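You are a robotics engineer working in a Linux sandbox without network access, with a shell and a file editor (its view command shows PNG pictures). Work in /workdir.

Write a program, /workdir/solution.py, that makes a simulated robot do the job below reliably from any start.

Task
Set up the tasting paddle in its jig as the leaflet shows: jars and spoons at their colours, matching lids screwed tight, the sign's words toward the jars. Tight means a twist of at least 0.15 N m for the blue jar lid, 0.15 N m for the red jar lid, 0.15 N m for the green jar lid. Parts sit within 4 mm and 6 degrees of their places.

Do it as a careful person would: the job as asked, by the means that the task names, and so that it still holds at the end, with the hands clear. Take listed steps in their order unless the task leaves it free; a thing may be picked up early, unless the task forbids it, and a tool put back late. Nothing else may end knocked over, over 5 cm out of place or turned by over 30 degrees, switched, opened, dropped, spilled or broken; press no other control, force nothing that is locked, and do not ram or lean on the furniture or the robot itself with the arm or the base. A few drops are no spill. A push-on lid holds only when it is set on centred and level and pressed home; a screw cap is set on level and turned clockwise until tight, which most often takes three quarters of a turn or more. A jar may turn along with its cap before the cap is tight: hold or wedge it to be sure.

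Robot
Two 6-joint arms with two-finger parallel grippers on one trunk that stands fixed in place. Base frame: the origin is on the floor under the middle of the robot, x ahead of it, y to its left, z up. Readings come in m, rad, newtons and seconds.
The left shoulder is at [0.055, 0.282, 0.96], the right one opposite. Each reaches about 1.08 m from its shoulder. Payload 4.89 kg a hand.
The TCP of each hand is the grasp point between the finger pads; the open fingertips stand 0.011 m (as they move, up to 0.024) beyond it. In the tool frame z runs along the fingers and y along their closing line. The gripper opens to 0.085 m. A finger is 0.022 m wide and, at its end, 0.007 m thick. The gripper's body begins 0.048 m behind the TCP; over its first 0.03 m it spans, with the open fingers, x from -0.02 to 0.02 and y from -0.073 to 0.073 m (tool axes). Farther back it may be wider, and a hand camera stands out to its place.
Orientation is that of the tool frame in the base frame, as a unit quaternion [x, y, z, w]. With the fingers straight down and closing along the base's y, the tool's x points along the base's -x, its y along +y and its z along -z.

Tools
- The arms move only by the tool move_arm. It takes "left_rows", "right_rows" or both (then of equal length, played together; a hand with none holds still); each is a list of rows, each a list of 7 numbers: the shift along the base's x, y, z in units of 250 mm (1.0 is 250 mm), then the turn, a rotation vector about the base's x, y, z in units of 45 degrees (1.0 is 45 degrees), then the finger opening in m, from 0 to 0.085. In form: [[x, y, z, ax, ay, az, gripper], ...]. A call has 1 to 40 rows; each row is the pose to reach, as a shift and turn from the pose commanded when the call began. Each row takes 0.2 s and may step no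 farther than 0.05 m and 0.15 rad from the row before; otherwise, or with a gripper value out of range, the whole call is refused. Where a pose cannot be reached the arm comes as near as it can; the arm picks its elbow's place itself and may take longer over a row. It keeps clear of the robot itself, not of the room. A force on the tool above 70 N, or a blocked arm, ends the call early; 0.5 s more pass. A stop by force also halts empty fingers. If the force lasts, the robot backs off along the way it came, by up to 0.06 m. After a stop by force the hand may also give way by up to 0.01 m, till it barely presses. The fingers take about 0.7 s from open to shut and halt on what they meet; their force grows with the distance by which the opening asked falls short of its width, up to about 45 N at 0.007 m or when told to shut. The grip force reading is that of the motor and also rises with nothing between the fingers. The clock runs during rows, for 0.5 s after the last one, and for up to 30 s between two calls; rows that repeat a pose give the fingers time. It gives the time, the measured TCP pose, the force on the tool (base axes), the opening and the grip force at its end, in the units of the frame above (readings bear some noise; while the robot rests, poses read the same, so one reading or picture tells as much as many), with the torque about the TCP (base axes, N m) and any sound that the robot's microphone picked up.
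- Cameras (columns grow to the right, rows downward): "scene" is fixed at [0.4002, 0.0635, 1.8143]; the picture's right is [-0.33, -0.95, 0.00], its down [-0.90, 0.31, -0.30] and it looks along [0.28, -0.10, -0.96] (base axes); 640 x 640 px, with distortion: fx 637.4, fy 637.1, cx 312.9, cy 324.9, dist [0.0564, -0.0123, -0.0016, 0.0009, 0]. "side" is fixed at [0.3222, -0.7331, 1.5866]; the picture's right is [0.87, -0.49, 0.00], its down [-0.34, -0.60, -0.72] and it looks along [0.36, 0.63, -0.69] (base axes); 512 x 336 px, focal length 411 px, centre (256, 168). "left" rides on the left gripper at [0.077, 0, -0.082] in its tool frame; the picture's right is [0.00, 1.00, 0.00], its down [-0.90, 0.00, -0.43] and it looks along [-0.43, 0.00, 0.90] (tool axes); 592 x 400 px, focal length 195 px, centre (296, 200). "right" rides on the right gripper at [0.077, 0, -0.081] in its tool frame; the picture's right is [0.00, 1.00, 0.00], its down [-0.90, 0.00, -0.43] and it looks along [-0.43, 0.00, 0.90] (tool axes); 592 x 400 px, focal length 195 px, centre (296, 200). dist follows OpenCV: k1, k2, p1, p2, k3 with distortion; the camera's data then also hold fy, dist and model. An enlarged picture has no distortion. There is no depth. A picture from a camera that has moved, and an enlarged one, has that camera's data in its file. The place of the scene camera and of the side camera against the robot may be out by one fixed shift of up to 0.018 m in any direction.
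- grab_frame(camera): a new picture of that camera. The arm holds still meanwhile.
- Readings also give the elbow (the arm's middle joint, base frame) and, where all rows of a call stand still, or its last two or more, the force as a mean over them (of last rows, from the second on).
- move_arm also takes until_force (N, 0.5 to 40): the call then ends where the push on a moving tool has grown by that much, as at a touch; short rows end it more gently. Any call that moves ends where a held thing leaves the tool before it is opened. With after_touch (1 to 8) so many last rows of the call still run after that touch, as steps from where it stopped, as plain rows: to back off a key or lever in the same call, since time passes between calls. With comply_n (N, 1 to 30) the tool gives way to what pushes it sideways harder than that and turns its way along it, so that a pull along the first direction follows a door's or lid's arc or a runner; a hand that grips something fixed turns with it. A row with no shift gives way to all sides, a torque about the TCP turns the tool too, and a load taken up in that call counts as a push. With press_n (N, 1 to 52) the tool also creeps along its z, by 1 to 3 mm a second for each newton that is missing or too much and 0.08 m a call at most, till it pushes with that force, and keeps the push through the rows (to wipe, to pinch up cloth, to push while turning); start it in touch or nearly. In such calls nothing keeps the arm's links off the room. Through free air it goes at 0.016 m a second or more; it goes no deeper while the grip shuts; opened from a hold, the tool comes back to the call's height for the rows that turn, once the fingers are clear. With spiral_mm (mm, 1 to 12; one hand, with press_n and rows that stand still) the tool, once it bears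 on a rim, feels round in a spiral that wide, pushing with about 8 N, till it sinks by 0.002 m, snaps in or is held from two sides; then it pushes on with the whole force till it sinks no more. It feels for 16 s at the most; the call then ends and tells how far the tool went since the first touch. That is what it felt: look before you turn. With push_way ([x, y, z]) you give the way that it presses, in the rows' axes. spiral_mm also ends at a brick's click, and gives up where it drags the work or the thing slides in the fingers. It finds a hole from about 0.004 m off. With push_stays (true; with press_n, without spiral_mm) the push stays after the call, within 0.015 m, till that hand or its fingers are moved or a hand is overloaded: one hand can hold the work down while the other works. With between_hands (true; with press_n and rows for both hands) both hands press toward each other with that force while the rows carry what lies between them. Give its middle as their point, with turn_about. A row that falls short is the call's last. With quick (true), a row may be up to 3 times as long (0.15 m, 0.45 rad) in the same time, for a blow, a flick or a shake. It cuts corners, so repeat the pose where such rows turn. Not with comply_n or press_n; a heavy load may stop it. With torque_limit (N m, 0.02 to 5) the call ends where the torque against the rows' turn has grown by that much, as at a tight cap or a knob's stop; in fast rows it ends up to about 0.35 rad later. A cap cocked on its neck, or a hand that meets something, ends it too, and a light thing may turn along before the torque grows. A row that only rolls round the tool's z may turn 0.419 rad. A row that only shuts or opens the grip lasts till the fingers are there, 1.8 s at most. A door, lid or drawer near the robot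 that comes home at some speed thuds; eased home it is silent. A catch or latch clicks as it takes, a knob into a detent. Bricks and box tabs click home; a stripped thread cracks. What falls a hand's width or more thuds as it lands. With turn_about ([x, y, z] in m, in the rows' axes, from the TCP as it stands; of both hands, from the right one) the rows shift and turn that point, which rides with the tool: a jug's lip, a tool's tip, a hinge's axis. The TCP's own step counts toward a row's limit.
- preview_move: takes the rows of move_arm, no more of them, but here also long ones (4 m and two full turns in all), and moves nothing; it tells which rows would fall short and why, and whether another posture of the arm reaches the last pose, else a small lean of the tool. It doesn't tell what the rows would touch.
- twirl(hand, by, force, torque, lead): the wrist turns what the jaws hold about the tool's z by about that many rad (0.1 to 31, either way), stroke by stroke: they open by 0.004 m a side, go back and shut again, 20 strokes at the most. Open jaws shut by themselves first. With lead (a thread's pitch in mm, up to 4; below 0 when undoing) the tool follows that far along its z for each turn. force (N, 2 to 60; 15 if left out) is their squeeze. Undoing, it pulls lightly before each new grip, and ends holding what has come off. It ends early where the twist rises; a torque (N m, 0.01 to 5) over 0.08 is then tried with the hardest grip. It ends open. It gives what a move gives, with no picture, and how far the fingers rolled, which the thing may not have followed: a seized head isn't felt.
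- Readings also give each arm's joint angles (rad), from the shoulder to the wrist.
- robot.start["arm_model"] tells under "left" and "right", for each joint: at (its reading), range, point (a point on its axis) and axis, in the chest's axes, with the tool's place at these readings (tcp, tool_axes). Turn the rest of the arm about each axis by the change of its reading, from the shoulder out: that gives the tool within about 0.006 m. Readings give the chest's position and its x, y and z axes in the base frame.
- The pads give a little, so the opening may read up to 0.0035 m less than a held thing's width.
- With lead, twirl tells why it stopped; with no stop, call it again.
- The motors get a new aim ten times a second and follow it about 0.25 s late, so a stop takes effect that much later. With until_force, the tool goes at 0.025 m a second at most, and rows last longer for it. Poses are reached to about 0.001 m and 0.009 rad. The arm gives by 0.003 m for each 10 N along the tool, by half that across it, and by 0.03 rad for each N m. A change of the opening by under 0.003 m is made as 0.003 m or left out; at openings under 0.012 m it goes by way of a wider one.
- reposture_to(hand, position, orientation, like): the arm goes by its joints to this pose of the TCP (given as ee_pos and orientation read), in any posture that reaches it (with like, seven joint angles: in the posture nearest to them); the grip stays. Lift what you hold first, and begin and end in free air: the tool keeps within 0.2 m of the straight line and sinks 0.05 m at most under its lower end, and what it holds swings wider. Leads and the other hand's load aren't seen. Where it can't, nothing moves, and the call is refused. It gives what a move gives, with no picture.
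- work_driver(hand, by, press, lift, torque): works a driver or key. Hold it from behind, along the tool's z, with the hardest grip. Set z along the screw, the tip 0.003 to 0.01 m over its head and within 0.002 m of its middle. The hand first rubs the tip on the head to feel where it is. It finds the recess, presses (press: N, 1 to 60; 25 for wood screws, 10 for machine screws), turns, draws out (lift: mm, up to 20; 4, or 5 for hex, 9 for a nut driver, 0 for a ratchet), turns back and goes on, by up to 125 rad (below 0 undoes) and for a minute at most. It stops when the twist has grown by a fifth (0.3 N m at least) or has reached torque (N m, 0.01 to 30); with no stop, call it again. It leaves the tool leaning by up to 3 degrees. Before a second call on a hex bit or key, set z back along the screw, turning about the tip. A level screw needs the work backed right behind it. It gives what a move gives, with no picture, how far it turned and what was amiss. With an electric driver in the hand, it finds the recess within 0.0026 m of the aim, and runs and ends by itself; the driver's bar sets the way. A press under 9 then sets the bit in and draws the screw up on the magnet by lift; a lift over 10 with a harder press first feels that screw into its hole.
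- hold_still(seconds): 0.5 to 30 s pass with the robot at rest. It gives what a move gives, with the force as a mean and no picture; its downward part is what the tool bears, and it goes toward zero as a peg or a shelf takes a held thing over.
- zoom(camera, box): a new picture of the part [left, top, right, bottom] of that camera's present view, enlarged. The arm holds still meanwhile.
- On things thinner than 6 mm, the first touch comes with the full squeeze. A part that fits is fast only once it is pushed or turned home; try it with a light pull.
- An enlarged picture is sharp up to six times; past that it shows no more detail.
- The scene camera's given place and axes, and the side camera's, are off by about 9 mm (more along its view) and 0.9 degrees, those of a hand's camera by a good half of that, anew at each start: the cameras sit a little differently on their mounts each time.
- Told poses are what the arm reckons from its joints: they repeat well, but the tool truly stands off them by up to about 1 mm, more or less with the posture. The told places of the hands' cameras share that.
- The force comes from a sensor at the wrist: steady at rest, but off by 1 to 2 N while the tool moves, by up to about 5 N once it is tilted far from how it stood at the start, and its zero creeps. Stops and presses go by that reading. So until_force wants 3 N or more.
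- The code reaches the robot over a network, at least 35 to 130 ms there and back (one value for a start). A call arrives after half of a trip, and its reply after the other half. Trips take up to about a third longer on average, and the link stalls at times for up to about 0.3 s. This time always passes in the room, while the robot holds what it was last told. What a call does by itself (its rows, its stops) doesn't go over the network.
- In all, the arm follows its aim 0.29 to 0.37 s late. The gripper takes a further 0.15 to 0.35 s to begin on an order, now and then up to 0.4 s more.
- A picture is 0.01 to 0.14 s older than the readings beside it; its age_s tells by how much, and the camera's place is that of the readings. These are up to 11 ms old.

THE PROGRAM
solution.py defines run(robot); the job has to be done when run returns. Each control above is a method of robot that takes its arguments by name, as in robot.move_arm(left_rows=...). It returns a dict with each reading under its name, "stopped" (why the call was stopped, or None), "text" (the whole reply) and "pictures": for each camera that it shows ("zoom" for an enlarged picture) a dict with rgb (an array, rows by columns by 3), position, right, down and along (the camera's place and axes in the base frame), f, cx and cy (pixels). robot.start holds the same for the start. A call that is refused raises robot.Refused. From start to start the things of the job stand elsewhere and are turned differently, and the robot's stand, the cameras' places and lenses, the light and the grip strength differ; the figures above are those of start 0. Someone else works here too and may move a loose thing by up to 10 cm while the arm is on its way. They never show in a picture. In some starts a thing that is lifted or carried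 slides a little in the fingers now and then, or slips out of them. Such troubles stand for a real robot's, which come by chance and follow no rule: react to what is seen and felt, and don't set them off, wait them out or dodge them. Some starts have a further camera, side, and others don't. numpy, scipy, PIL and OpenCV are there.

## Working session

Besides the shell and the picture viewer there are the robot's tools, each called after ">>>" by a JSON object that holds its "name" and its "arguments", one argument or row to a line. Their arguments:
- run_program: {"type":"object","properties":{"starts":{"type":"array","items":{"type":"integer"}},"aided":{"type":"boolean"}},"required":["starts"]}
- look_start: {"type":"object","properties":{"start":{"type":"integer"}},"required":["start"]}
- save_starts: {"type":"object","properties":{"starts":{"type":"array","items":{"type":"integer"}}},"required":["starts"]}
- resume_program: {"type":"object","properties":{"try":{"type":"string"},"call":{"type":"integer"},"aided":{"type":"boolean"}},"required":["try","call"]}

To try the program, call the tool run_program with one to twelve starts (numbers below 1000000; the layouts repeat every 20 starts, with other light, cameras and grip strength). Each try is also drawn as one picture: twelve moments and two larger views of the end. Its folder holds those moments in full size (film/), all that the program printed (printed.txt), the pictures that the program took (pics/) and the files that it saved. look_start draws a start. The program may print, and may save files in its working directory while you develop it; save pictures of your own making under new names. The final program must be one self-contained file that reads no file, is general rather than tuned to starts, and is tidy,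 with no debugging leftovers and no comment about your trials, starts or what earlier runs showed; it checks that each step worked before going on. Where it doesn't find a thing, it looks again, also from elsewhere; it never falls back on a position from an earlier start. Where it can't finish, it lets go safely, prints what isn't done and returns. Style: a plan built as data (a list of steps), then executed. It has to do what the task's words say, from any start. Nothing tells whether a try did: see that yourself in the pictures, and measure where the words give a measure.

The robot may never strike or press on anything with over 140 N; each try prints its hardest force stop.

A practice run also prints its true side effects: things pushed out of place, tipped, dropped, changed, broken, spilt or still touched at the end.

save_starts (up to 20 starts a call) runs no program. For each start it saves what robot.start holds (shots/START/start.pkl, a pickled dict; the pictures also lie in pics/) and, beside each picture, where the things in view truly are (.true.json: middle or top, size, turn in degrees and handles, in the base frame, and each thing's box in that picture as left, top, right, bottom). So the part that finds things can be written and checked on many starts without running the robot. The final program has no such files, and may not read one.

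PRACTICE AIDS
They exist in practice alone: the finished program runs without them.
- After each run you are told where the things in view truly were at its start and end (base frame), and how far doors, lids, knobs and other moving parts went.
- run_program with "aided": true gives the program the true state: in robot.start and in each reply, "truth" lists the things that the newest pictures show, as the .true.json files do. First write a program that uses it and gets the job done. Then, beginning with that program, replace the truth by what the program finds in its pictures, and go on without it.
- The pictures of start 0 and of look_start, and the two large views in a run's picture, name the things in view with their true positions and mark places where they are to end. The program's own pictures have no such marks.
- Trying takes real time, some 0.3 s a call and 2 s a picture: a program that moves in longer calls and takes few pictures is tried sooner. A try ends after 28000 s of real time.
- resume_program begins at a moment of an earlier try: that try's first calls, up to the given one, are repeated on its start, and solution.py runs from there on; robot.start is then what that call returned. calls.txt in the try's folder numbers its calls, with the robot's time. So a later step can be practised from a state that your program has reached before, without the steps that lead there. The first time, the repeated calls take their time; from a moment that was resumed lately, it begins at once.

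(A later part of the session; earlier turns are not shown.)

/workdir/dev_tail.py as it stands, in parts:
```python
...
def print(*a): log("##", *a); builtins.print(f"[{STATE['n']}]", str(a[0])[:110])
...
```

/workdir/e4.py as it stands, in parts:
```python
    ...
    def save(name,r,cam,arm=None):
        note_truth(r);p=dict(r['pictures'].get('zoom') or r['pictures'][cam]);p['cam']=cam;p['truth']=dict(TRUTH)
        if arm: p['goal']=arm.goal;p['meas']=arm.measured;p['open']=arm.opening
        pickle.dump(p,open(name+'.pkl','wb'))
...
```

View /workdir/runs/036_start5009/film.png

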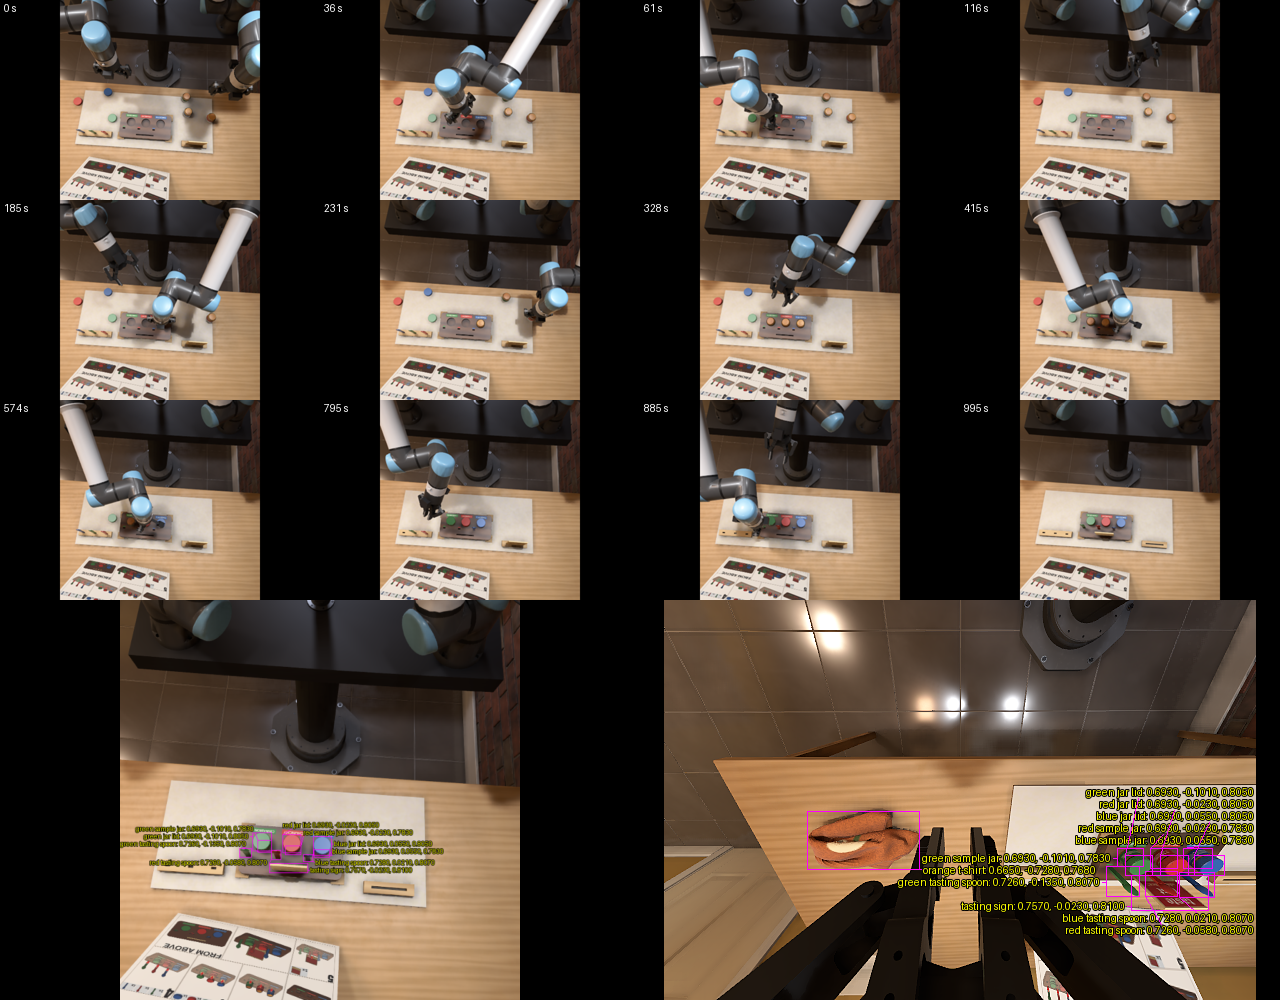

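>>> {"name": "run_program", "arguments": {
  "starts": [6001,6003,6006,6008,6010,6012,6015,6017,6002,6007,6005,6018]
}}

```text
start 6001: the program ran to its end; ended at 1007 s after 477 calls; force stops 0; side effects: none; picture: runs/037_start6001/film.png
truly, at the start (base frame, m): blue sample jar middle [0.778, 0.267, 0.773], turned -56.0 degrees; blue tasting spoon middle [0.863, -0.245, 0.798], turned -90.0 degrees; red sample jar middle [0.783, 0.42, 0.773], turned 16.0 degrees; red tasting spoon middle [0.863, -0.125, 0.798], turned -90.0 degrees; green sample jar middle [0.598, 0.306, 0.765], turned -117.0 degrees; green tasting spoon middle [0.863, -0.185, 0.798], turned -90.0 degrees; tasting sign middle [0.883, 0.335, 0.8], turned -90.0 degrees; blue jar lid middle [0.667, -0.096, 0.755], turned -102.0 degrees; red jar lid middle [0.726, -0.25, 0.755], turned 127.0 degrees; green jar lid middle [0.782, -0.141, 0.755], turned 152.0 degrees
truly, at the end (base frame, m): blue sample jar middle [0.794, 0.155, 0.783], turned -125.0 degrees; blue tasting spoon middle [0.828, 0.121, 0.807], turned -90.0 degrees; red sample jar middle [0.793, 0.077, 0.783], turned -49.0 degrees; red tasting spoon middle [0.83, 0.043, 0.807], turned -90.0 degrees; green sample jar middle [0.793, -0.001, 0.783], turned -177.0 degrees; green tasting spoon middle [0.828, -0.036, 0.807], turned -90.0 degrees; tasting sign middle [0.856, 0.077, 0.81], turned -90.0 degrees; blue jar lid middle [0.794, 0.155, 0.805], turned -171.0 degrees; red jar lid middle [0.793, 0.077, 0.805], turned 50.0 degrees; green jar lid middle [0.793, -0.001, 0.805], turned 92.0 degrees; orange t-shirt middle [0.765, -0.628, 0.768], its own corners (two of the hem, then the upper outer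 ends) [[0.767, -0.584, 0.742], [0.755, -0.654, 0.741], [0.831, -0.605, 0.751], [0.795, -0.554, 0.741]], the middle of its top edge [0.799, -0.572, 0.754], 19% lying open
red lid: it was moved
The paddle is set up.

start 6003: the program ran to its end; ended at 1080 s after 507 calls; force stops 0; side effects: none; picture: runs/037_start6003/film.png
truly, at the start (base frame, m): blue sample jar middle [0.773, 0.308, 0.773], turned -179.0 degrees; blue tasting spoon middle [0.863, -0.245, 0.798], turned -90.0 degrees; red sample jar middle [0.725, 0.375, 0.773], turned 33.0 degrees; red tasting spoon middle [0.863, -0.125, 0.798], turned -90.0 degrees; green sample jar middle [0.63, 0.228, 0.773], turned 113.0 degrees; green tasting spoon middle [0.863, -0.185, 0.798], turned -90.0 degrees; tasting sign middle [0.883, 0.335, 0.8], turned -90.0 degrees; blue jar lid middle [0.688, -0.052, 0.755], turned 75.0 degrees; red jar lid middle [0.707, -0.233, 0.755], turned -80.0 degrees; green jar lid middle [0.77, -0.135, 0.755], turned -90.0 degrees; tasting board middle [0.775, 0.075, 0.752], turned -90.0 degrees; walnut paddle middle [0.81, 0.075, 0.761], turned -90.0 degrees
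truly, at the end (base frame, m): blue sample jar middle [0.794, 0.155, 0.783], turned 112.0 degrees; blue tasting spoon middle [0.83, 0.121, 0.807], turned -90.0 degrees; red sample jar middle [0.794, 0.077, 0.783], turned -31.0 degrees; red tasting spoon middle [0.828, 0.043, 0.807], turned -90.0 degrees; green sample jar middle [0.793, -0.001, 0.783], turned 57.0 degrees; green tasting spoon middle [0.828, -0.035, 0.807], turned -90.0 degrees; tasting sign middle [0.858, 0.076, 0.81], turned -90.0 degrees; blue jar lid middle [0.794, 0.155, 0.805], turned 7.0 degrees; red jar lid middle [0.794, 0.077, 0.805], turned -144.0 degrees; green jar lid middle [0.793, -0.001, 0.805], turned -146.0 degrees; orange t-shirt middle [0.765, -0.628, 0.768], its own corners (two of the hem, then the upper outer ends) [[0.767, -0.584, 0.742], [0.755, -0.654, 0.741], [0.831, -0.605, 0.751], [0.795, -0.554, 0.741]], the middle of its top edge [0.799, -0.572, 0.754], 19% lying open
green jar: the left arm was stopped on its way: stopped in row 11 (left hand): the held thing left the tool; the commanded pose is now the measured one
The paddle is set up.

start 6006: the program ran to its end; ended at 1033 s after 501 calls; force stops 0; side effects: none; picture: runs/037_start6006/film.png
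truly, at the start (base frame, m): blue sample jar middle [0.73, 0.227, 0.773], turned -14.0 degrees; blue tasting spoon middle [0.813, -0.295, 0.798], turned -90.0 degrees; red sample jar middle [0.709, 0.36, 0.773], turned 143.0 degrees; red tasting spoon middle [0.813, -0.175, 0.798], turned -90.0 degrees; green sample jar middle [0.576, 0.171, 0.773], turned 117.0 degrees; green tasting spoon middle [0.813, -0.235, 0.798], turned -90.0 degrees; tasting sign middle [0.833, 0.285, 0.8], turned -90.0 degrees; blue jar lid middle [0.614, -0.108, 0.755], turned 36.0 degrees; red jar lid middle [0.671, -0.272, 0.755], turned 145.0 degrees; green jar lid middle [0.707, -0.199, 0.755], turned -95.0 degrees; tasting board middle [0.725, 0.025, 0.752], turned -90.0 degrees; walnut paddle middle [0.76, 0.025, 0.761], turned -90.0 degrees
truly, at the end (base frame, m): blue sample jar middle [0.743, 0.105, 0.783], turned -80.0 degrees; blue tasting spoon middle [0.78, 0.07, 0.807], turned -90.0 degrees; red sample jar middle [0.744, 0.027, 0.783], turned 74.0 degrees; red tasting spoon middle [0.78, -0.008, 0.807], turned -90.0 degrees; green sample jar middle [0.744, -0.051, 0.783], turned 54.0 degrees; green tasting spoon middle [0.778, -0.085, 0.807], turned -90.0 degrees; tasting sign middle [0.81, 0.027, 0.81], turned -90.0 degrees; blue jar lid middle [0.743, 0.105, 0.805], turned -30.0 degrees; red jar lid middle [0.744, 0.027, 0.805], turned 75.0 degrees; green jar lid middle [0.744, -0.051, 0.805], turned -165.0 degrees; orange t-shirt middle [0.715, -0.678, 0.768], its own corners (two of the hem, then the upper outer ends) [[0.717, -0.634, 0.742], [0.705, -0.704, 0.741], [0.781, -0.655, 0.751], [0.745, -0.604, 0.741]], the middle of its top edge [0.749, -0.622,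 0.754], 19% lying open
green jar: the left arm was stopped on its way: stopped in row 7 (left hand): the held thing left the tool; the commanded pose is now the measured one
The paddle is set up.

start 6008: the program ran to its end; ended at 947 s after 468 calls; force stops 0; side effects: none; picture: runs/037_start6008/film.png
truly, at the start (base frame, m): blue sample jar middle [0.556, 0.286, 0.773], turned 179.0 degrees; blue tasting spoon middle [0.713, -0.245, 0.798], turned -90.0 degrees; red sample jar middle [0.569, 0.403, 0.773], turned 32.0 degrees; red tasting spoon middle [0.713, -0.125, 0.798], turned -90.0 degrees; green sample jar middle [0.464, 0.267, 0.77], turned 177.0 degrees; green tasting spoon middle [0.713, -0.185, 0.798], turned -90.0 degrees; tasting sign middle [0.733, 0.335, 0.8], turned -90.0 degrees; blue jar lid middle [0.504, -0.126, 0.755], turned -85.0 degrees; red jar lid middle [0.636, -0.316, 0.747], turned -65.0 degrees; green jar lid middle [0.62, -0.135, 0.755], turned -90.0 degrees; walnut paddle middle [0.66, 0.075, 0.761], turned -90.0 degrees; tasting board middle [0.625, 0.075, 0.752], turned -90.0 degrees
truly, at the end (base frame, m): blue sample jar middle [0.643, 0.155, 0.783], turned 119.0 degrees; blue tasting spoon middle [0.677, 0.12, 0.807], turned -90.0 degrees; red sample jar middle [0.643, 0.077, 0.783], turned -33.0 degrees; red tasting spoon middle [0.679, 0.042, 0.807], turned -90.0 degrees; green sample jar middle [0.643, -0.001, 0.783], turned 121.0 degrees; green tasting spoon middle [0.676, -0.035, 0.807], turned -90.0 degrees; tasting sign middle [0.708, 0.076, 0.81], turned -90.0 degrees; blue jar lid middle [0.643, 0.155, 0.805], turned -145.0 degrees; red jar lid middle [0.643, 0.077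, 0.805], turned -55.0 degrees; green jar lid middle [0.643, -0.001, 0.805], turned -145.0 degrees; orange t-shirt middle [0.615, -0.628, 0.768], its own corners (two of the hem, then the upper outer ends) [[0.617, -0.584, 0.742], [0.605, -0.654, 0.741], [0.681, -0.605, 0.751], [0.645, -0.554, 0.741]], the middle of its top edge [0.649, -0.572, 0.754], 19% lying open
The paddle is set up.

start 6010: the program ran to its end; ended at 968 s after 474 calls; force stops 0; side effects: none; picture: runs/037_start6010/film.png
truly, at the start (base frame, m): blue sample jar middle [0.713, 0.212, 0.773], turned -37.0 degrees; blue tasting spoon middle [0.813, -0.295, 0.798], turned -90.0 degrees; red sample jar middle [0.692, 0.351, 0.773], turned -104.0 degrees; red tasting spoon middle [0.813, -0.175, 0.798], turned -90.0 degrees; green sample jar middle [0.627, 0.267, 0.773], turned -55.0 degrees; green tasting spoon middle [0.813, -0.235, 0.798], turned -90.0 degrees; tasting sign middle [0.833, 0.285, 0.8], turned -90.0 degrees; blue jar lid middle [0.608, -0.168, 0.755], turned -164.0 degrees; red jar lid middle [0.734, -0.293, 0.755], turned -156.0 degrees; green jar lid middle [0.681, -0.164, 0.755], turned 84.0 degrees; tasting board middle [0.725, 0.025, 0.752], turned -90.0 degrees; walnut paddle middle [0.76, 0.025, 0.761], turned -90.0 degrees
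truly, at the end (base frame, m): blue sample jar middle [0.744, 0.105, 0.783], turned -94.0 degrees; blue tasting spoon middle [0.778, 0.071, 0.807], turned -90.0 degrees; red sample jar middle [0.744, 0.027, 0.783], turned -174.0 degrees; red tasting spoon middle [0.778, -0.008, 0.807], turned -90.0 degrees; green sample jar middle [0.744, -0.051, 0.783], turned -125.0 degrees; green tasting spoon middle [0.78, -0.085, 0.807], turned -90.0 degrees; tasting sign middle [0.808, 0.026, 0.81], turned -90.0 degrees; blue jar lid middle [0.744, 0.105, 0.805], turned 126.0 degrees; red jar lid middle [0.744, 0.027, 0.805], turned 134.0 degrees; green jar lid middle [0.744, -0.051, 0.805], turned -16.0 degrees; orange t-shirt middle [0.715, -0.678, 0.768], its own corners (two of the hem, then the upper outer ends) [[0.717, -0.634, 0.742], [0.705, -0.704, 0.741], [0.781, -0.655, 0.751], [0.745, -0.604, 0.741]], the middle of its top edge [0.749, -0.622, 0.754], 19% lying open
blue jar: it was moved
The paddle is set up.

start 6012: the program ran to its end; ended at 1005 s after 483 calls; force stops 0; side effects: none; picture: runs/037_start6012/film.png
truly, at the start (base frame, m): blue sample jar middle [0.705, 0.335, 0.773], turned -90.0 degrees; blue tasting spoon middle [0.813, -0.195, 0.798], turned -90.0 degrees; red sample jar middle [0.68, 0.456, 0.773], turned 114.0 degrees; red tasting spoon middle [0.813, -0.075, 0.798], turned -90.0 degrees; green sample jar middle [0.556, 0.351, 0.769], turned -132.0 degrees; green tasting spoon middle [0.813, -0.135, 0.798], turned -90.0 degrees; tasting sign middle [0.833, 0.385, 0.8], turned -90.0 degrees; blue jar lid middle [0.619, -0.039, 0.755], turned 149.0 degrees; red jar lid middle [0.732, -0.188, 0.755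], turned 5.0 degrees; green jar lid middle [0.696, -0.086, 0.755], turned -91.0 degrees; tasting board middle [0.725, 0.125, 0.752], turned -90.0 degrees; walnut paddle middle [0.76, 0.125, 0.761], turned -90.0 degrees
truly, at the end (base frame, m): blue sample jar middle [0.744, 0.205, 0.783], turned -143.0 degrees; blue tasting spoon middle [0.778, 0.171, 0.807], turned -90.0 degrees; red sample jar middle [0.743, 0.127, 0.783], turned 54.0 degrees; red tasting spoon middle [0.78, 0.093, 0.807], turned -90.0 degrees; green sample jar middle [0.744, 0.049, 0.783], turned 159.0 degrees; green tasting spoon middle [0.776, 0.014, 0.807], turned -90.0 degrees; tasting sign middle [0.806, 0.127, 0.81], turned -90.0 degrees; blue jar lid middle [0.744, 0.205, 0.805], turned 80.0 degrees; red jar lid middle [0.743, 0.127, 0.805], turned -56.0 degrees; green jar lid middle [0.744, 0.049, 0.805], turned -160.0 degrees; orange t-shirt middle [0.715, -0.578, 0.768], its own corners (two of the hem, then the upper outer ends) [[0.717, -0.534, 0.742], [0.705, -0.604, 0.741], [0.781, -0.555, 0.751], [0.745, -0.504, 0.741]], the middle of its top edge [0.749, -0.522, 0.754], 19% lying open
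blue jar: it was moved
The paddle is set up.

start 6015: the program ran to its end; ended at 1082 s after 503 calls; force stops 0; side effects: none; picture: runs/037_start6015/film.png
truly, at the start (base frame, m): blue sample jar middle [0.635, 0.263, 0.773], turned -100.0 degrees; blue tasting spoon middle [0.713, -0.245, 0.798], turned -90.0 degrees; red sample jar middle [0.604, 0.401, 0.773], turned -80.0 degrees; red tasting spoon middle [0.713, -0.125, 0.798], turned -90.0 degrees; green sample jar middle [0.447, 0.258, 0.765], turned 9.0 degrees; green tasting spoon middle [0.713, -0.185, 0.798], turned -90.0 degrees; tasting sign middle [0.733, 0.335, 0.8], turned -90.0 degrees; blue jar lid middle [0.471, -0.088, 0.754], turned 102.0 degrees; red jar lid middle [0.545, -0.271, 0.755], turned 127.0 degrees; green jar lid middle [0.595, -0.138, 0.755], turned 88.0 degrees; walnut paddle middle [0.66, 0.075, 0.761], turned -90.0 degrees; tasting board middle [0.625, 0.075, 0.752], turned -90.0 degrees
truly, at the end (base frame, m): blue sample jar middle [0.644, 0.155, 0.783], turned -169.0 degrees; blue tasting spoon middle [0.678, 0.12, 0.807], turned -90.0 degrees; red sample jar middle [0.644, 0.077, 0.783], turned -140.0 degrees; red tasting spoon middle [0.68, 0.042, 0.807], turned -89.0 degrees; green sample jar middle [0.644, -0.001, 0.783], turned -60.0 degrees; green tasting spoon middle [0.678, -0.036, 0.807], turned -90.0 degrees; tasting sign middle [0.706, 0.077, 0.81], turned -90.0 degrees; blue jar lid middle [0.644, 0.155, 0.805], turned 10.0 degrees; red jar lid middle [0.644, 0.077, 0.805], turned 65.0 degrees; green jar lid middle [0.644, -0.001, 0.805], turned 18.0 degrees; orange t-shirt middle [0.615, -0.628, 0.768], its own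 corners (two of the hem, then the upper outer ends) [[0.617, -0.584, 0.742], [0.605, -0.654, 0.741], [0.681, -0.605, 0.751], [0.645, -0.554, 0.741]], the middle of its top edge [0.649, -0.572, 0.754], 19% lying open
red jar: the left arm was stopped on its way: stopped in row 9 (left hand): the held thing left the tool; the commanded pose is now the measured one
The paddle is set up.

start 6017: the program ran to its end; ended at 1044 s after 484 calls; force stops 0; side effects: none; picture: runs/037_start6017/film.png
truly, at the start (base frame, m): blue sample jar middle [0.708, 0.305, 0.773], turned 48.0 degrees; blue tasting spoon middle [0.863, -0.195, 0.798], turned -90.0 degrees; red sample jar middle [0.729, 0.531, 0.765], turned 30.0 degrees; red tasting spoon middle [0.863, -0.075, 0.798], turned -90.0 degrees; green sample jar middle [0.631, 0.273, 0.773], turned 107.0 degrees; green tasting spoon middle [0.863, -0.135, 0.798], turned -90.0 degrees; tasting sign middle [0.883, 0.385, 0.8], turned -90.0 degrees; blue jar lid middle [0.682, -0.031, 0.755], turned -89.0 degrees; red jar lid middle [0.791, -0.19, 0.755], turned -75.0 degrees; green jar lid middle [0.77, -0.085, 0.755], turned -90.0 degrees; tasting board middle [0.775, 0.125, 0.752], turned -90.0 degrees; walnut paddle middle [0.81, 0.125, 0.761], turned -90.0 degrees
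truly, at the end (base frame, m): blue sample jar middle [0.794, 0.205, 0.783], turned -22.0 degrees; blue tasting spoon middle [0.828, 0.17, 0.807], turned -90.0 degrees; red sample jar middle [0.794, 0.127, 0.783], turned -38.0 degrees; red tasting spoon middle [0.828, 0.092, 0.807], turned -90.0 degrees; green sample jar middle [0.794, 0.049, 0.783], turned 37.0 degrees; green tasting spoon middle [0.828, 0.015, 0.807], turned -90.0 degrees; tasting sign middle [0.857, 0.127, 0.81], turned -90.0 degrees; blue jar lid middle [0.794, 0.205, 0.805], turned -160.0 degrees; red jar lid middle [0.794, 0.127, 0.805], turned -145.0 degrees; green jar lid middle [0.794, 0.049, 0.805], turned -159.0 degrees; orange t-shirt middle [0.765, -0.578, 0.768], its own corners (two of the hem, then the upper outer ends) [[0.767, -0.534, 0.742], [0.755, -0.604, 0.741], [0.831, -0.555, 0.751], [0.795, -0.504, 0.741]], the middle of its top edge [0.799, -0.522, 0.754], 19% lying open
The paddle is set up.

start 6002: the program ran to its end; ended at 1146 s after 518 calls; force stops 0; side effects: none; picture: runs/037_start6002/film.png
truly, at the start (base frame, m): blue sample jar middle [0.723, 0.343, 0.773], turned -42.0 degrees; blue tasting spoon middle [0.863, -0.195, 0.798], turned -90.0 degrees; red sample jar middle [0.847, 0.407, 0.773], turned -178.0 degrees; red tasting spoon middle [0.863, -0.075, 0.798], turned -90.0 degrees; green sample jar middle [0.586, 0.368, 0.762], turned 88.0 degrees; green tasting spoon middle [0.863, -0.135, 0.798], turned -90.0 degrees; tasting sign middle [0.883, 0.385, 0.8], turned -90.0 degrees; blue jar lid middle [0.685, 0.002, 0.755], turned 178.0 degrees; red jar lid middle [0.791, -0.192, 0.755], turned -43.0 degrees; green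 jar lid middle [0.703, -0.079, 0.755], turned -2.0 degrees; orange t-shirt middle [0.765, -0.578, 0.768], its own corners (two of the hem, then the upper outer ends) [[0.767, -0.534, 0.742], [0.755, -0.604, 0.741], [0.831, -0.555, 0.751], [0.795, -0.504, 0.741]], the middle of its top edge [0.799, -0.522, 0.754], 19% lying open
truly, at the end (base frame, m): blue sample jar middle [0.793, 0.205, 0.783], turned -79.0 degrees; blue tasting spoon middle [0.828, 0.17, 0.807], turned -90.0 degrees; red sample jar middle [0.793, 0.127, 0.783], turned 114.0 degrees; red tasting spoon middle [0.827, 0.092, 0.807], turned -90.0 degrees; green sample jar middle [0.793, 0.049, 0.783], turned 79.0 degrees; green tasting spoon middle [0.829, 0.015, 0.807], turned -90.0 degrees; tasting sign middle [0.858, 0.126, 0.81], turned -90.0 degrees; blue jar lid middle [0.793, 0.205, 0.805], turned 124.0 degrees; red jar lid middle [0.793, 0.127, 0.805], turned -110.0 degrees; green jar lid middle [0.793, 0.049, 0.805], turned -55.0 degrees; orange t-shirt middle [0.765, -0.578, 0.768], its own corners (two of the hem, then the upper outer ends) [[0.767, -0.534, 0.742], [0.755, -0.604, 0.741], [0.831, -0.555, 0.751], [0.795, -0.504, 0.741]], the middle of its top edge [0.799, -0.522, 0.754], 19% lying open
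red lid: the fingers did not close on it
red lid: it is no longer where it was
The paddle is set up.

start 6007: the program ran to its end; ended at 1034 s after 477 calls; force stops 0; side effects: none; picture: runs/037_start6007/film.png
truly, at the start (base frame, m): blue sample jar middle [0.792, 0.261, 0.773], turned -174.0 degrees; blue tasting spoon middle [0.913, -0.295, 0.798], turned -90.0 degrees; red sample jar middle [0.79, 0.406, 0.769], turned 4.0 degrees; red tasting spoon middle [0.913, -0.175, 0.798], turned -90.0 degrees; green sample jar middle [0.7, 0.249, 0.773], turned 0.0 degrees; green tasting spoon middle [0.913, -0.235, 0.798], turned -90.0 degrees; tasting sign middle [0.933, 0.285, 0.8], turned -90.0 degrees; blue jar lid middle [0.673, -0.194, 0.755], turned 0.0 degrees; red jar lid middle [0.837, -0.318, 0.755], turned -155.0 degrees; green jar lid middle [0.835, -0.201, 0.755], turned -143.0 degrees
truly, at the end (base frame, m): blue sample jar middle [0.843, 0.104, 0.783], turned 118.0 degrees; blue tasting spoon middle [0.879, 0.07, 0.807], turned -90.0 degrees; red sample jar middle [0.843, 0.027, 0.783], turned -66.0 degrees; red tasting spoon middle [0.877, -0.008, 0.807], turned -90.0 degrees; green sample jar middle [0.842, -0.051, 0.783], turned -77.0 degrees; green tasting spoon middle [0.877, -0.086, 0.807], turned -90.0 degrees; tasting sign middle [0.908, 0.026, 0.81], turned -90.0 degrees; blue jar lid middle [0.843, 0.104, 0.805], turned -49.0 degrees; red jar lid middle [0.843, 0.027, 0.805], turned 135.0 degrees; green jar lid middle [0.842, -0.051, 0.805], turned 155.0 degrees
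The paddle is set up.

start 6005: the program ran to its end; ended at 963 s after 464 calls; force stops 0; side effects: none; picture: runs/037_start6005/film.png
truly, at the start (base frame, m): blue sample jar middle [0.653, 0.257, 0.773], turned -56.0 degrees; blue tasting spoon middle [0.763, -0.245, 0.798], turned -90.0 degrees; red sample jar middle [0.741, 0.456, 0.769], turned 13.0 degrees; red tasting spoon middle [0.763, -0.125, 0.798], turned -90.0 degrees; green sample jar middle [0.559, 0.307, 0.773], turned 138.0 degrees; green tasting spoon middle [0.763, -0.185, 0.798], turned -90.0 degrees; tasting sign middle [0.783, 0.335, 0.8], turned -90.0 degrees; blue jar lid middle [0.578, -0.107, 0.755], turned 29.0 degrees; red jar lid middle [0.598, -0.322, 0.747], turned -176.0 degrees; green jar lid middle [0.67, -0.135, 0.755], turned -90.0 degrees; tasting board middle [0.675, 0.075, 0.752], turned -90.0 degrees; walnut paddle middle [0.71, 0.075, 0.761], turned -90.0 degrees
truly, at the end (base frame, m): blue sample jar middle [0.693, 0.155, 0.783], turned -65.0 degrees; blue tasting spoon middle [0.729, 0.12, 0.807], turned -90.0 degrees; red sample jar middle [0.693, 0.077, 0.783], turned -47.0 degrees; red tasting spoon middle [0.726, 0.042, 0.807], turned -90.0 degrees; green sample jar middle [0.693, -0.002, 0.783], turned 87.0 degrees; green tasting spoon middle [0.729, -0.036, 0.807], turned -90.0 degrees; tasting sign middle [0.756, 0.076, 0.81], turned -90.0 degrees; blue jar lid middle [0.693, 0.155, 0.805], turned -25.0 degrees; red jar lid middle [0.693, 0.077, 0.805], turned -161.0 degrees; green jar lid middle [0.693, -0.002, 0.805], turned -150.0 degrees; orange t-shirt middle [0.665, -0.628, 0.768], its own corners (two of the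 hem, then the upper outer ends) [[0.667, -0.584, 0.742], [0.655, -0.654, 0.741], [0.731, -0.605, 0.751], [0.695, -0.554, 0.741]], the middle of its top edge [0.699, -0.572, 0.754], 19% lying open
The paddle is set up.

start 6018: the program ran to its end; ended at 937 s after 462 calls; force stops 0; side effects: none; picture: runs/037_start6018/film.png
truly, at the start (base frame, m): blue sample jar middle [0.683, 0.303, 0.773], turned 2.0 degrees; blue tasting spoon middle [0.813, -0.245, 0.798], turned -90.0 degrees; red sample jar middle [0.687, 0.367, 0.773], turned 21.0 degrees; red tasting spoon middle [0.813, -0.125, 0.798], turned -90.0 degrees; green sample jar middle [0.604, 0.251, 0.773], turned -172.0 degrees; green tasting spoon middle [0.813, -0.185, 0.798], turned -90.0 degrees; tasting sign middle [0.833, 0.335, 0.8], turned -90.0 degrees; blue jar lid middle [0.571, -0.15, 0.754], turned 4.0 degrees; red jar lid middle [0.737, -0.2, 0.755], turned 14.0 degrees; green jar lid middle [0.701, -0.117, 0.755], turned -4.0 degrees; tasting board middle [0.725, 0.075, 0.752], turned -90.0 degrees; walnut paddle middle [0.76, 0.075, 0.761], turned -90.0 degrees
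truly, at the end (base frame, m): blue sample jar middle [0.744, 0.155, 0.783], turned -21.0 degrees; blue tasting spoon middle [0.778, 0.121, 0.807], turned -90.0 degrees; red sample jar middle [0.744, 0.077, 0.783], turned -48.0 degrees; red tasting spoon middle [0.776, 0.043, 0.807], turned -90.0 degrees; green sample jar middle [0.744, -0.001, 0.783], turned 125.0 degrees; green tasting spoon middle [0.78, -0.036, 0.807], turned -90.0 degrees; tasting sign middle [0.808, 0.076, 0.81], turned -90.0 degrees; blue jar lid middle [0.744, 0.155, 0.805], turned -41.0 degrees; red jar lid middle [0.744, 0.077, 0.805], turned -54.0 degrees; green jar lid middle [0.744, -0.001, 0.805], turned -24.0 degrees; orange t-shirt middle [0.715, -0.628, 0.768], its own corners (two of the hem, then the upper outer ends) [[0.717, -0.584, 0.742], [0.705, -0.654, 0.741], [0.781, -0.605, 0.751], [0.745, -0.554, 0.741]], the middle of its top edge [0.749, -0.572, 0.754], 19% lying open
The paddle is set up.
```

```bash
cd /workdir; ls runs/037_start6003; ls runs/037_start6003/pics | tail -8; ls runs/037_start6003/film; tail -5 runs/037_start6003/calls.txt | cut -c1-300; grep -n -i "twirl\|torque" runs/037_start6003/calls.txt | cut -c1-220 | head -30
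cat > tmp/chk37.py <<'E'
import numpy as np
# start sign xy; end: jars b,r,g ; spoons b,r,g ; sign
D={
6001:((.883,.335),[(.794,.155),(.793,.077),(.793,-.001),(.828,.121),(.83,.043),(.828,-.036),(.856,.077)]),
6003:((.883,.335),[(.794,.155),(.794,.077),(.793,-.001),(.83,.121),(.828,.043),(.828,-.035),(.858,.076)]),
6006:((.833,.285),[(.743,.105),(.744,.027),(.744,-.051),(.78,.07),(.78,-.008),(.778,-.085),(.81,.027)]),
6008:((.733,.335),[(.643,.155),(.643,.077),(.643,-.001),(.677,.12),(.679,.042),(.676,-.035),(.708,.076)]),
6010:((.833,.285),[(.744,.105),(.744,.027),(.744,-.051),(.778,.071),(.778,-.008),(.78,-.085),(.808,.026)]),
6012:((.833,.385),[(.744,.205),(.743,.127),(.744,.049),(.778,.171),(.78,.093),(.776,.014),(.806,.127)]),
6015:((.733,.335),[(.644,.155),(.644,.077),(.644,-.001),(.678,.12),(.68,.042),(.678,-.036),(.706,.077)]),
6017:((.883,.385),[(.794,.205),(.794,.127),(.794,.049),(.828,.17),(.828,.092),(.828,.015),(.857,.127)]),
6002:((.883,.385),[(.793,.205),(.793,.127),(.793,.049),(.828,.17),(.827,.092),(.829,.015),(.858,.126)]),
6007:((.933,.285),[(.843,.104),(.843,.027),(.842,-.051),(.879,.07),(.877,-.008),(.877,-.086),(.908,.026)]),
6005:((.783,.335),[(.693,.155),(.693,.077),(.693,-.002),(.729,.12),(.726,.042),(.729,-.036),(.756,.076)]),
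6018:((.833,.335),[(.744,.155),(.744,.077),(.744,-.001),(.778,.121),(.776,.043),(.78,-.036),(.808,.076)]),
}
rel=np.array([(-.0162,.078),(-.0162,0),(-.0162,-.078),(.018,.044),(.018,-.034),(.018,-.112),(.048,0)])
for k,(s,e) in D.items():
    c=np.array(s)-(.073,.26); d=np.array(e)-c-rel
    sh=d[:3].mean(0)
    print(k,'worst vs paddle at start %.1f mm'%(1e3*np.hypot(*d.T).max()),' vs paddle at end %.1f mm'%(1e3*np.hypot(*(d-sh).T).max()))
E
python3 tmp/chk37.py
```

```text
calls.txt
film
film.png
pics
printed.txt
solution.py
549_zoom.json
549_zoom.png
552_zoom.json
552_zoom.png
555_zoom.json
555_zoom.png
558_zoom.json
558_zoom.png
00_0s.png
01_35s.png
02_74s.png
03_106s.png
04_167s.png
05_248s.png
06_352s.png
07_495s.png
08_685s.png
09_808s.png
10_945s.png
11_1080s.png
503 1069.7 s preview_move
504 1073.6 s move_arm
505 1073.7 s zoom
506 1074.8 s preview_move
507 1080.2 s move_arm
6001 worst vs paddle at start 2.8 mm  vs paddle at end 2.5 mm
6003 worst vs paddle at start 2.8 mm  vs paddle at end 2.1 mm
6006 worst vs paddle at start 2.8 mm  vs paddle at end 2.4 mm
6008 worst vs paddle at start 2.8 mm  vs paddle at end 2.1 mm
6010 worst vs paddle at start 2.8 mm  vs paddle at end 1.8 mm
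6012 worst vs paddle at start 2.8 mm  vs paddle at end 2.1 mm
6015 worst vs paddle at start 2.8 mm  vs paddle at end 2.2 mm
6017 worst vs paddle at start 2.2 mm  vs paddle at end 1.2 mm
6002 worst vs paddle at start 2.2 mm  vs paddle at end 1.8 mm
6007 worst vs paddle at start 2.7 mm  vs paddle at end 2.2 mm
6005 worst vs paddle at start 2.2 mm  vs paddle at end 1.9 mm
6018 worst vs paddle at start 2.8 mm  vs paddle at end 2.2 mm
```

```bash
cd /workdir; grep -n "TIGHT\|def tighten\|def screw" solution.py | head -20; python3 - <<'E'
from PIL import Image, ImageDraw
import glob,os
fs=[]
for d in sorted(glob.glob('runs/037_start*')):
    p=sorted(glob.glob(d+'/pics/*.png'),key=lambda s:int(os.path.basename(s).split('_')[0]))
    fs.append((d[-4:],p[-1])); print(d,p[-3:])
W,H=440,300
sheet=Image.new('RGB',(W*4,H*3))
for i,(n,f) in enumerate(fs):
    im=Image.open(f).convert('RGB'); im.thumbnail((W,H)); ImageDraw.Draw(im).text((4,4),n,fill=(255,255,0)); sheet.paste(im,((i%4)*W,(i//4)*H))
sheet.save('tmp/end37.png')
E
```

```text
1246:TIGHT = 0.19            # N m at the wrist as the mean of four strokes, safely above the 0.15 that a lid needs
1247:TIGHTENING = [(11, 12), (12, 14), (12, 16), (13, 16)]      # N down and N sideways, round by round
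1595:    def screw(self, arm):
1626:        for press, wedge in TIGHTENING:
1633:                tight = len(twists) >= 5 and np.mean(twists[-4:]) > TIGHT
runs/037_start6001 ['runs/037_start6001/pics/521_zoom.png', 'runs/037_start6001/pics/524_zoom.png', 'runs/037_start6001/pics/527_zoom.png']
runs/037_start6002 ['runs/037_start6002/pics/562_zoom.png', 'runs/037_start6002/pics/565_zoom.png', 'runs/037_start6002/pics/568_zoom.png']
runs/037_start6003 ['runs/037_start6003/pics/552_zoom.png', 'runs/037_start6003/pics/555_zoom.png', 'runs/037_start6003/pics/558_zoom.png']
runs/037_start6005 ['runs/037_start6005/pics/506_zoom.png', 'runs/037_start6005/pics/509_zoom.png', 'runs/037_start6005/pics/512_zoom.png']
runs/037_start6006 ['runs/037_start6006/pics/545_zoom.png', 'runs/037_start6006/pics/548_zoom.png', 'runs/037_start6006/pics/551_zoom.png']
runs/037_start6007 ['runs/037_start6007/pics/520_zoom.png', 'runs/037_start6007/pics/523_zoom.png', 'runs/037_start6007/pics/527_zoom.png']
runs/037_start6008 ['runs/037_start6008/pics/511_zoom.png', 'runs/037_start6008/pics/514_zoom.png', 'runs/037_start6008/pics/518_zoom.png']
runs/037_start6010 ['runs/037_start6010/pics/517_zoom.png', 'runs/037_start6010/pics/520_zoom.png', 'runs/037_start6010/pics/523_zoom.png']
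runs/037_start6012 ['runs/037_start6012/pics/527_zoom.png', 'runs/037_start6012/pics/530_zoom.png', 'runs/037_start6012/pics/533_zoom.png']
runs/037_start6015 ['runs/037_start6015/pics/547_zoom.png', 'runs/037_start6015/pics/550_zoom.png', 'runs/037_start6015/pics/553_zoom.png']
runs/037_start6017 ['runs/037_start6017/pics/528_zoom.png', 'runs/037_start6017/pics/531_zoom.png', 'runs/037_start6017/pics/534_zoom.png']
runs/037_start6018 ['runs/037_start6018/pics/505_zoom.png', 'runs/037_start6018/pics/508_zoom.png', 'runs/037_start6018/pics/511_zoom.png']
```

View /workdir/tmp/end37.png

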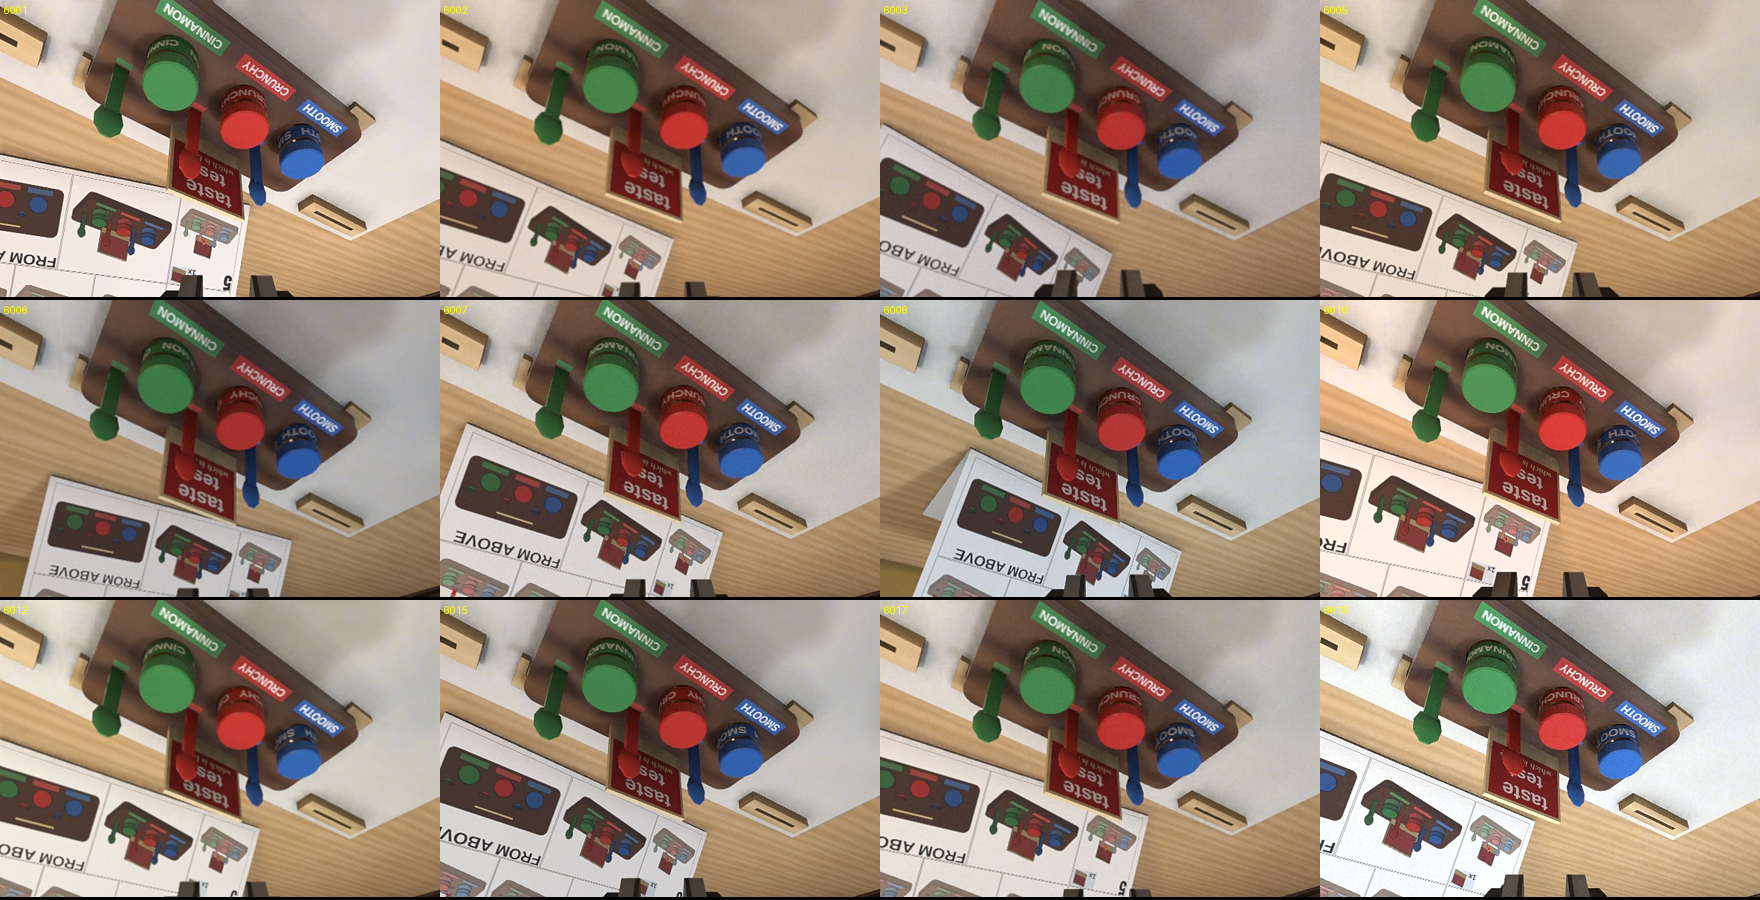

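```bash
cd /workdir; sed -n 1590,1707p solution.py; cmp solution.py runs/037_start6003/solution.py && echo same; grep -n -i "truth\|open(\|imwrite\|\.save(\|pickle\|debug\|TODO" solution.py | head; cat runs/036_start*/printed.txt | sort | uniq -c
```

```text
            if self.lower(arm, seat):
                return
            arm.go(shift(z=above - arm.goal[2, 3]) @ arm.goal, step=0.006)
        raise Trouble("it did not go into its seat")

    def screw(self, arm):
        """Run the lid down under a light push, then wedge the jar against its recess and tighten."""
        part, held = arm.load
        arm.origin = None
        axis = shift(*carry(arm.goal, X * held[0, 3])[:2])
        seated = (part.home(self.bench.paddle) @ grasp(0, 0, part.width, part.lowest - 0.001))[2, 3]

        def regrip(yaw, height):
            """Gives the twist that the wrist reads with the fingers open."""
            tool = axis @ shift(z=height) @ pointing(yaw)
            arm.set_grip(part.width + 0.011)
            arm.go(tool, step=0.01)
            if not np.allclose(arm.goal, tool):     # the arm has sprung back from its push
                arm.go(tool, step=0.01)
            zero = arm.read("wrist_torque")[2]
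            if not arm.close_on(part.width):
                raise Trouble("it is not on its jar")
            return zero

        def stroke(angle, step, press, aside=0.0):
            arm.play([axis @ turn(-Z * angle * t) @ inverse(axis) @ arm.goal @ shift(y=aside * t)
                      for t in np.linspace(0, 1, int(angle / step) + 3)[1:]], press_n=press)

        left = 360 * DEG
        while left > 30 * DEG:
            if left < 360 * DEG:
                regrip(min(125 * DEG, left - 60 * DEG), seated + PITCH * left / (360 * DEG))
            angle = min(yaw_of(arm.goal @ pointing()) + 125 * DEG, left)
            stroke(angle, 0.14, 5)
            left -= angle
        twists = []
        for press, wedge in TIGHTENING:
            zero = regrip(60 * DEG, seated)
            stroke(0, 1, press, 0.0004 * wedge)
            for _ in range(9):
                missing = wedge + arm.read("ft_force") @ arm.goal[:3, 1]
                stroke(14 * DEG, 0.06, press, np.clip(0.0003 * missing, -0.001, 0.001))
                twists.append(arm.read("wrist_torque")[2] - zero)
                tight = len(twists) >= 5 and np.mean(twists[-4:]) > TIGHT
                if tight or arm.goal[2, 3] < seated - 0.008:
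                    break
            arm.go(axis @ shift(z=arm.goal[2, 3] + 0.002) @ pose(axes=arm.goal[:3, :3]), step=0.002)
            if tight:
                return
        raise Trouble("it did not get tight")

    def confirm(self, arm, part):
        """Look whether a part sits in its seat."""
        part.pose = part.home(self.bench.paddle)
        for way in (0, -40 * arm.sign):
            views = self.look_twice(arm, part.pose[:3, 3] + Z * 0.005, 0.08, 0.28, way, part)
            if views:
                self.bench.follow(views)
                part.seated = self.bench.is_home(part, views)
            if views and part.seated:
                return
        raise Trouble("it is not seen sitting in its seat")

    def inspect(self):
        """Look the finished paddle over, and bring back what has left its seat."""
        middle = self.bench.paddle.at(0.015, 0, JAR_TOP)
        arm = self.nearest(middle)
        views = self.look_twice(arm, middle, 0.15, 0.36, 0, *self.bench.parts.values())
        if views:
            self.bench.follow(views)
        for part in self.bench.parts.values():
            if part.seated and not isinstance(part, Jar) and not (views and self.bench.is_home(part, views)):
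                try:
                    self.confirm(arm, part)
                except Trouble:
                    self.install(part.name)

    def clear_hands(self):
        self.let_go()
        for arm in self.arms:
            self.park(arm)


# ---------------------------------------------------------------- the plan

Step = namedtuple("Step", "name action arguments needs")


def stage(*names_and_needs):
    """Steps that install some parts. Each comes twice: one that was hemmed in or hidden may be free by then."""
    return 2 * [Step(name, Job.install, (name,), needs) for name, needs in names_and_needs]


COLOURS = ("blue", "red", "green")
PLAN = [Step("find the paddle", Job.find_paddle, (), None),
        Step("find the parts", Job.survey, (), "find the paddle"),
        *stage(*((f"{colour} jar", "find the paddle") for colour in COLOURS)),
        *stage(*((f"{colour} lid", f"{colour} jar") for colour in COLOURS)),
        *stage(*((f"{colour} spoon", "find the paddle") for colour in COLOURS)),
        *stage(("sign", "find the paddle")),
        Step("look it over", Job.inspect, (), "find the paddle"),
        Step("clear the hands", Job.clear_hands, (), None)]


def run(robot):
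    job, undone = Job(robot), {}
    for step in PLAN:
        try:
            if step.needs in undone:
                raise Trouble(f"it needs the step '{step.needs}'")
            step.action(job, *step.arguments)
            undone.pop(step.name, None)
        except (Trouble, robot.Refused) as trouble:
            undone[step.name] = trouble
    for name, reason in undone.items():
        print(f"Not done: {name} ({reason}).")
    if not undone:
        print("The paddle is set up.")
same
     12 The paddle is set up.
      1 blue jar: it was moved
      1 red lid: it was moved
      1 red lid: the right arm was stopped on its way: stopped in row 23 (right hand): the held thing left the tool; the commanded pose is now the measured one
```

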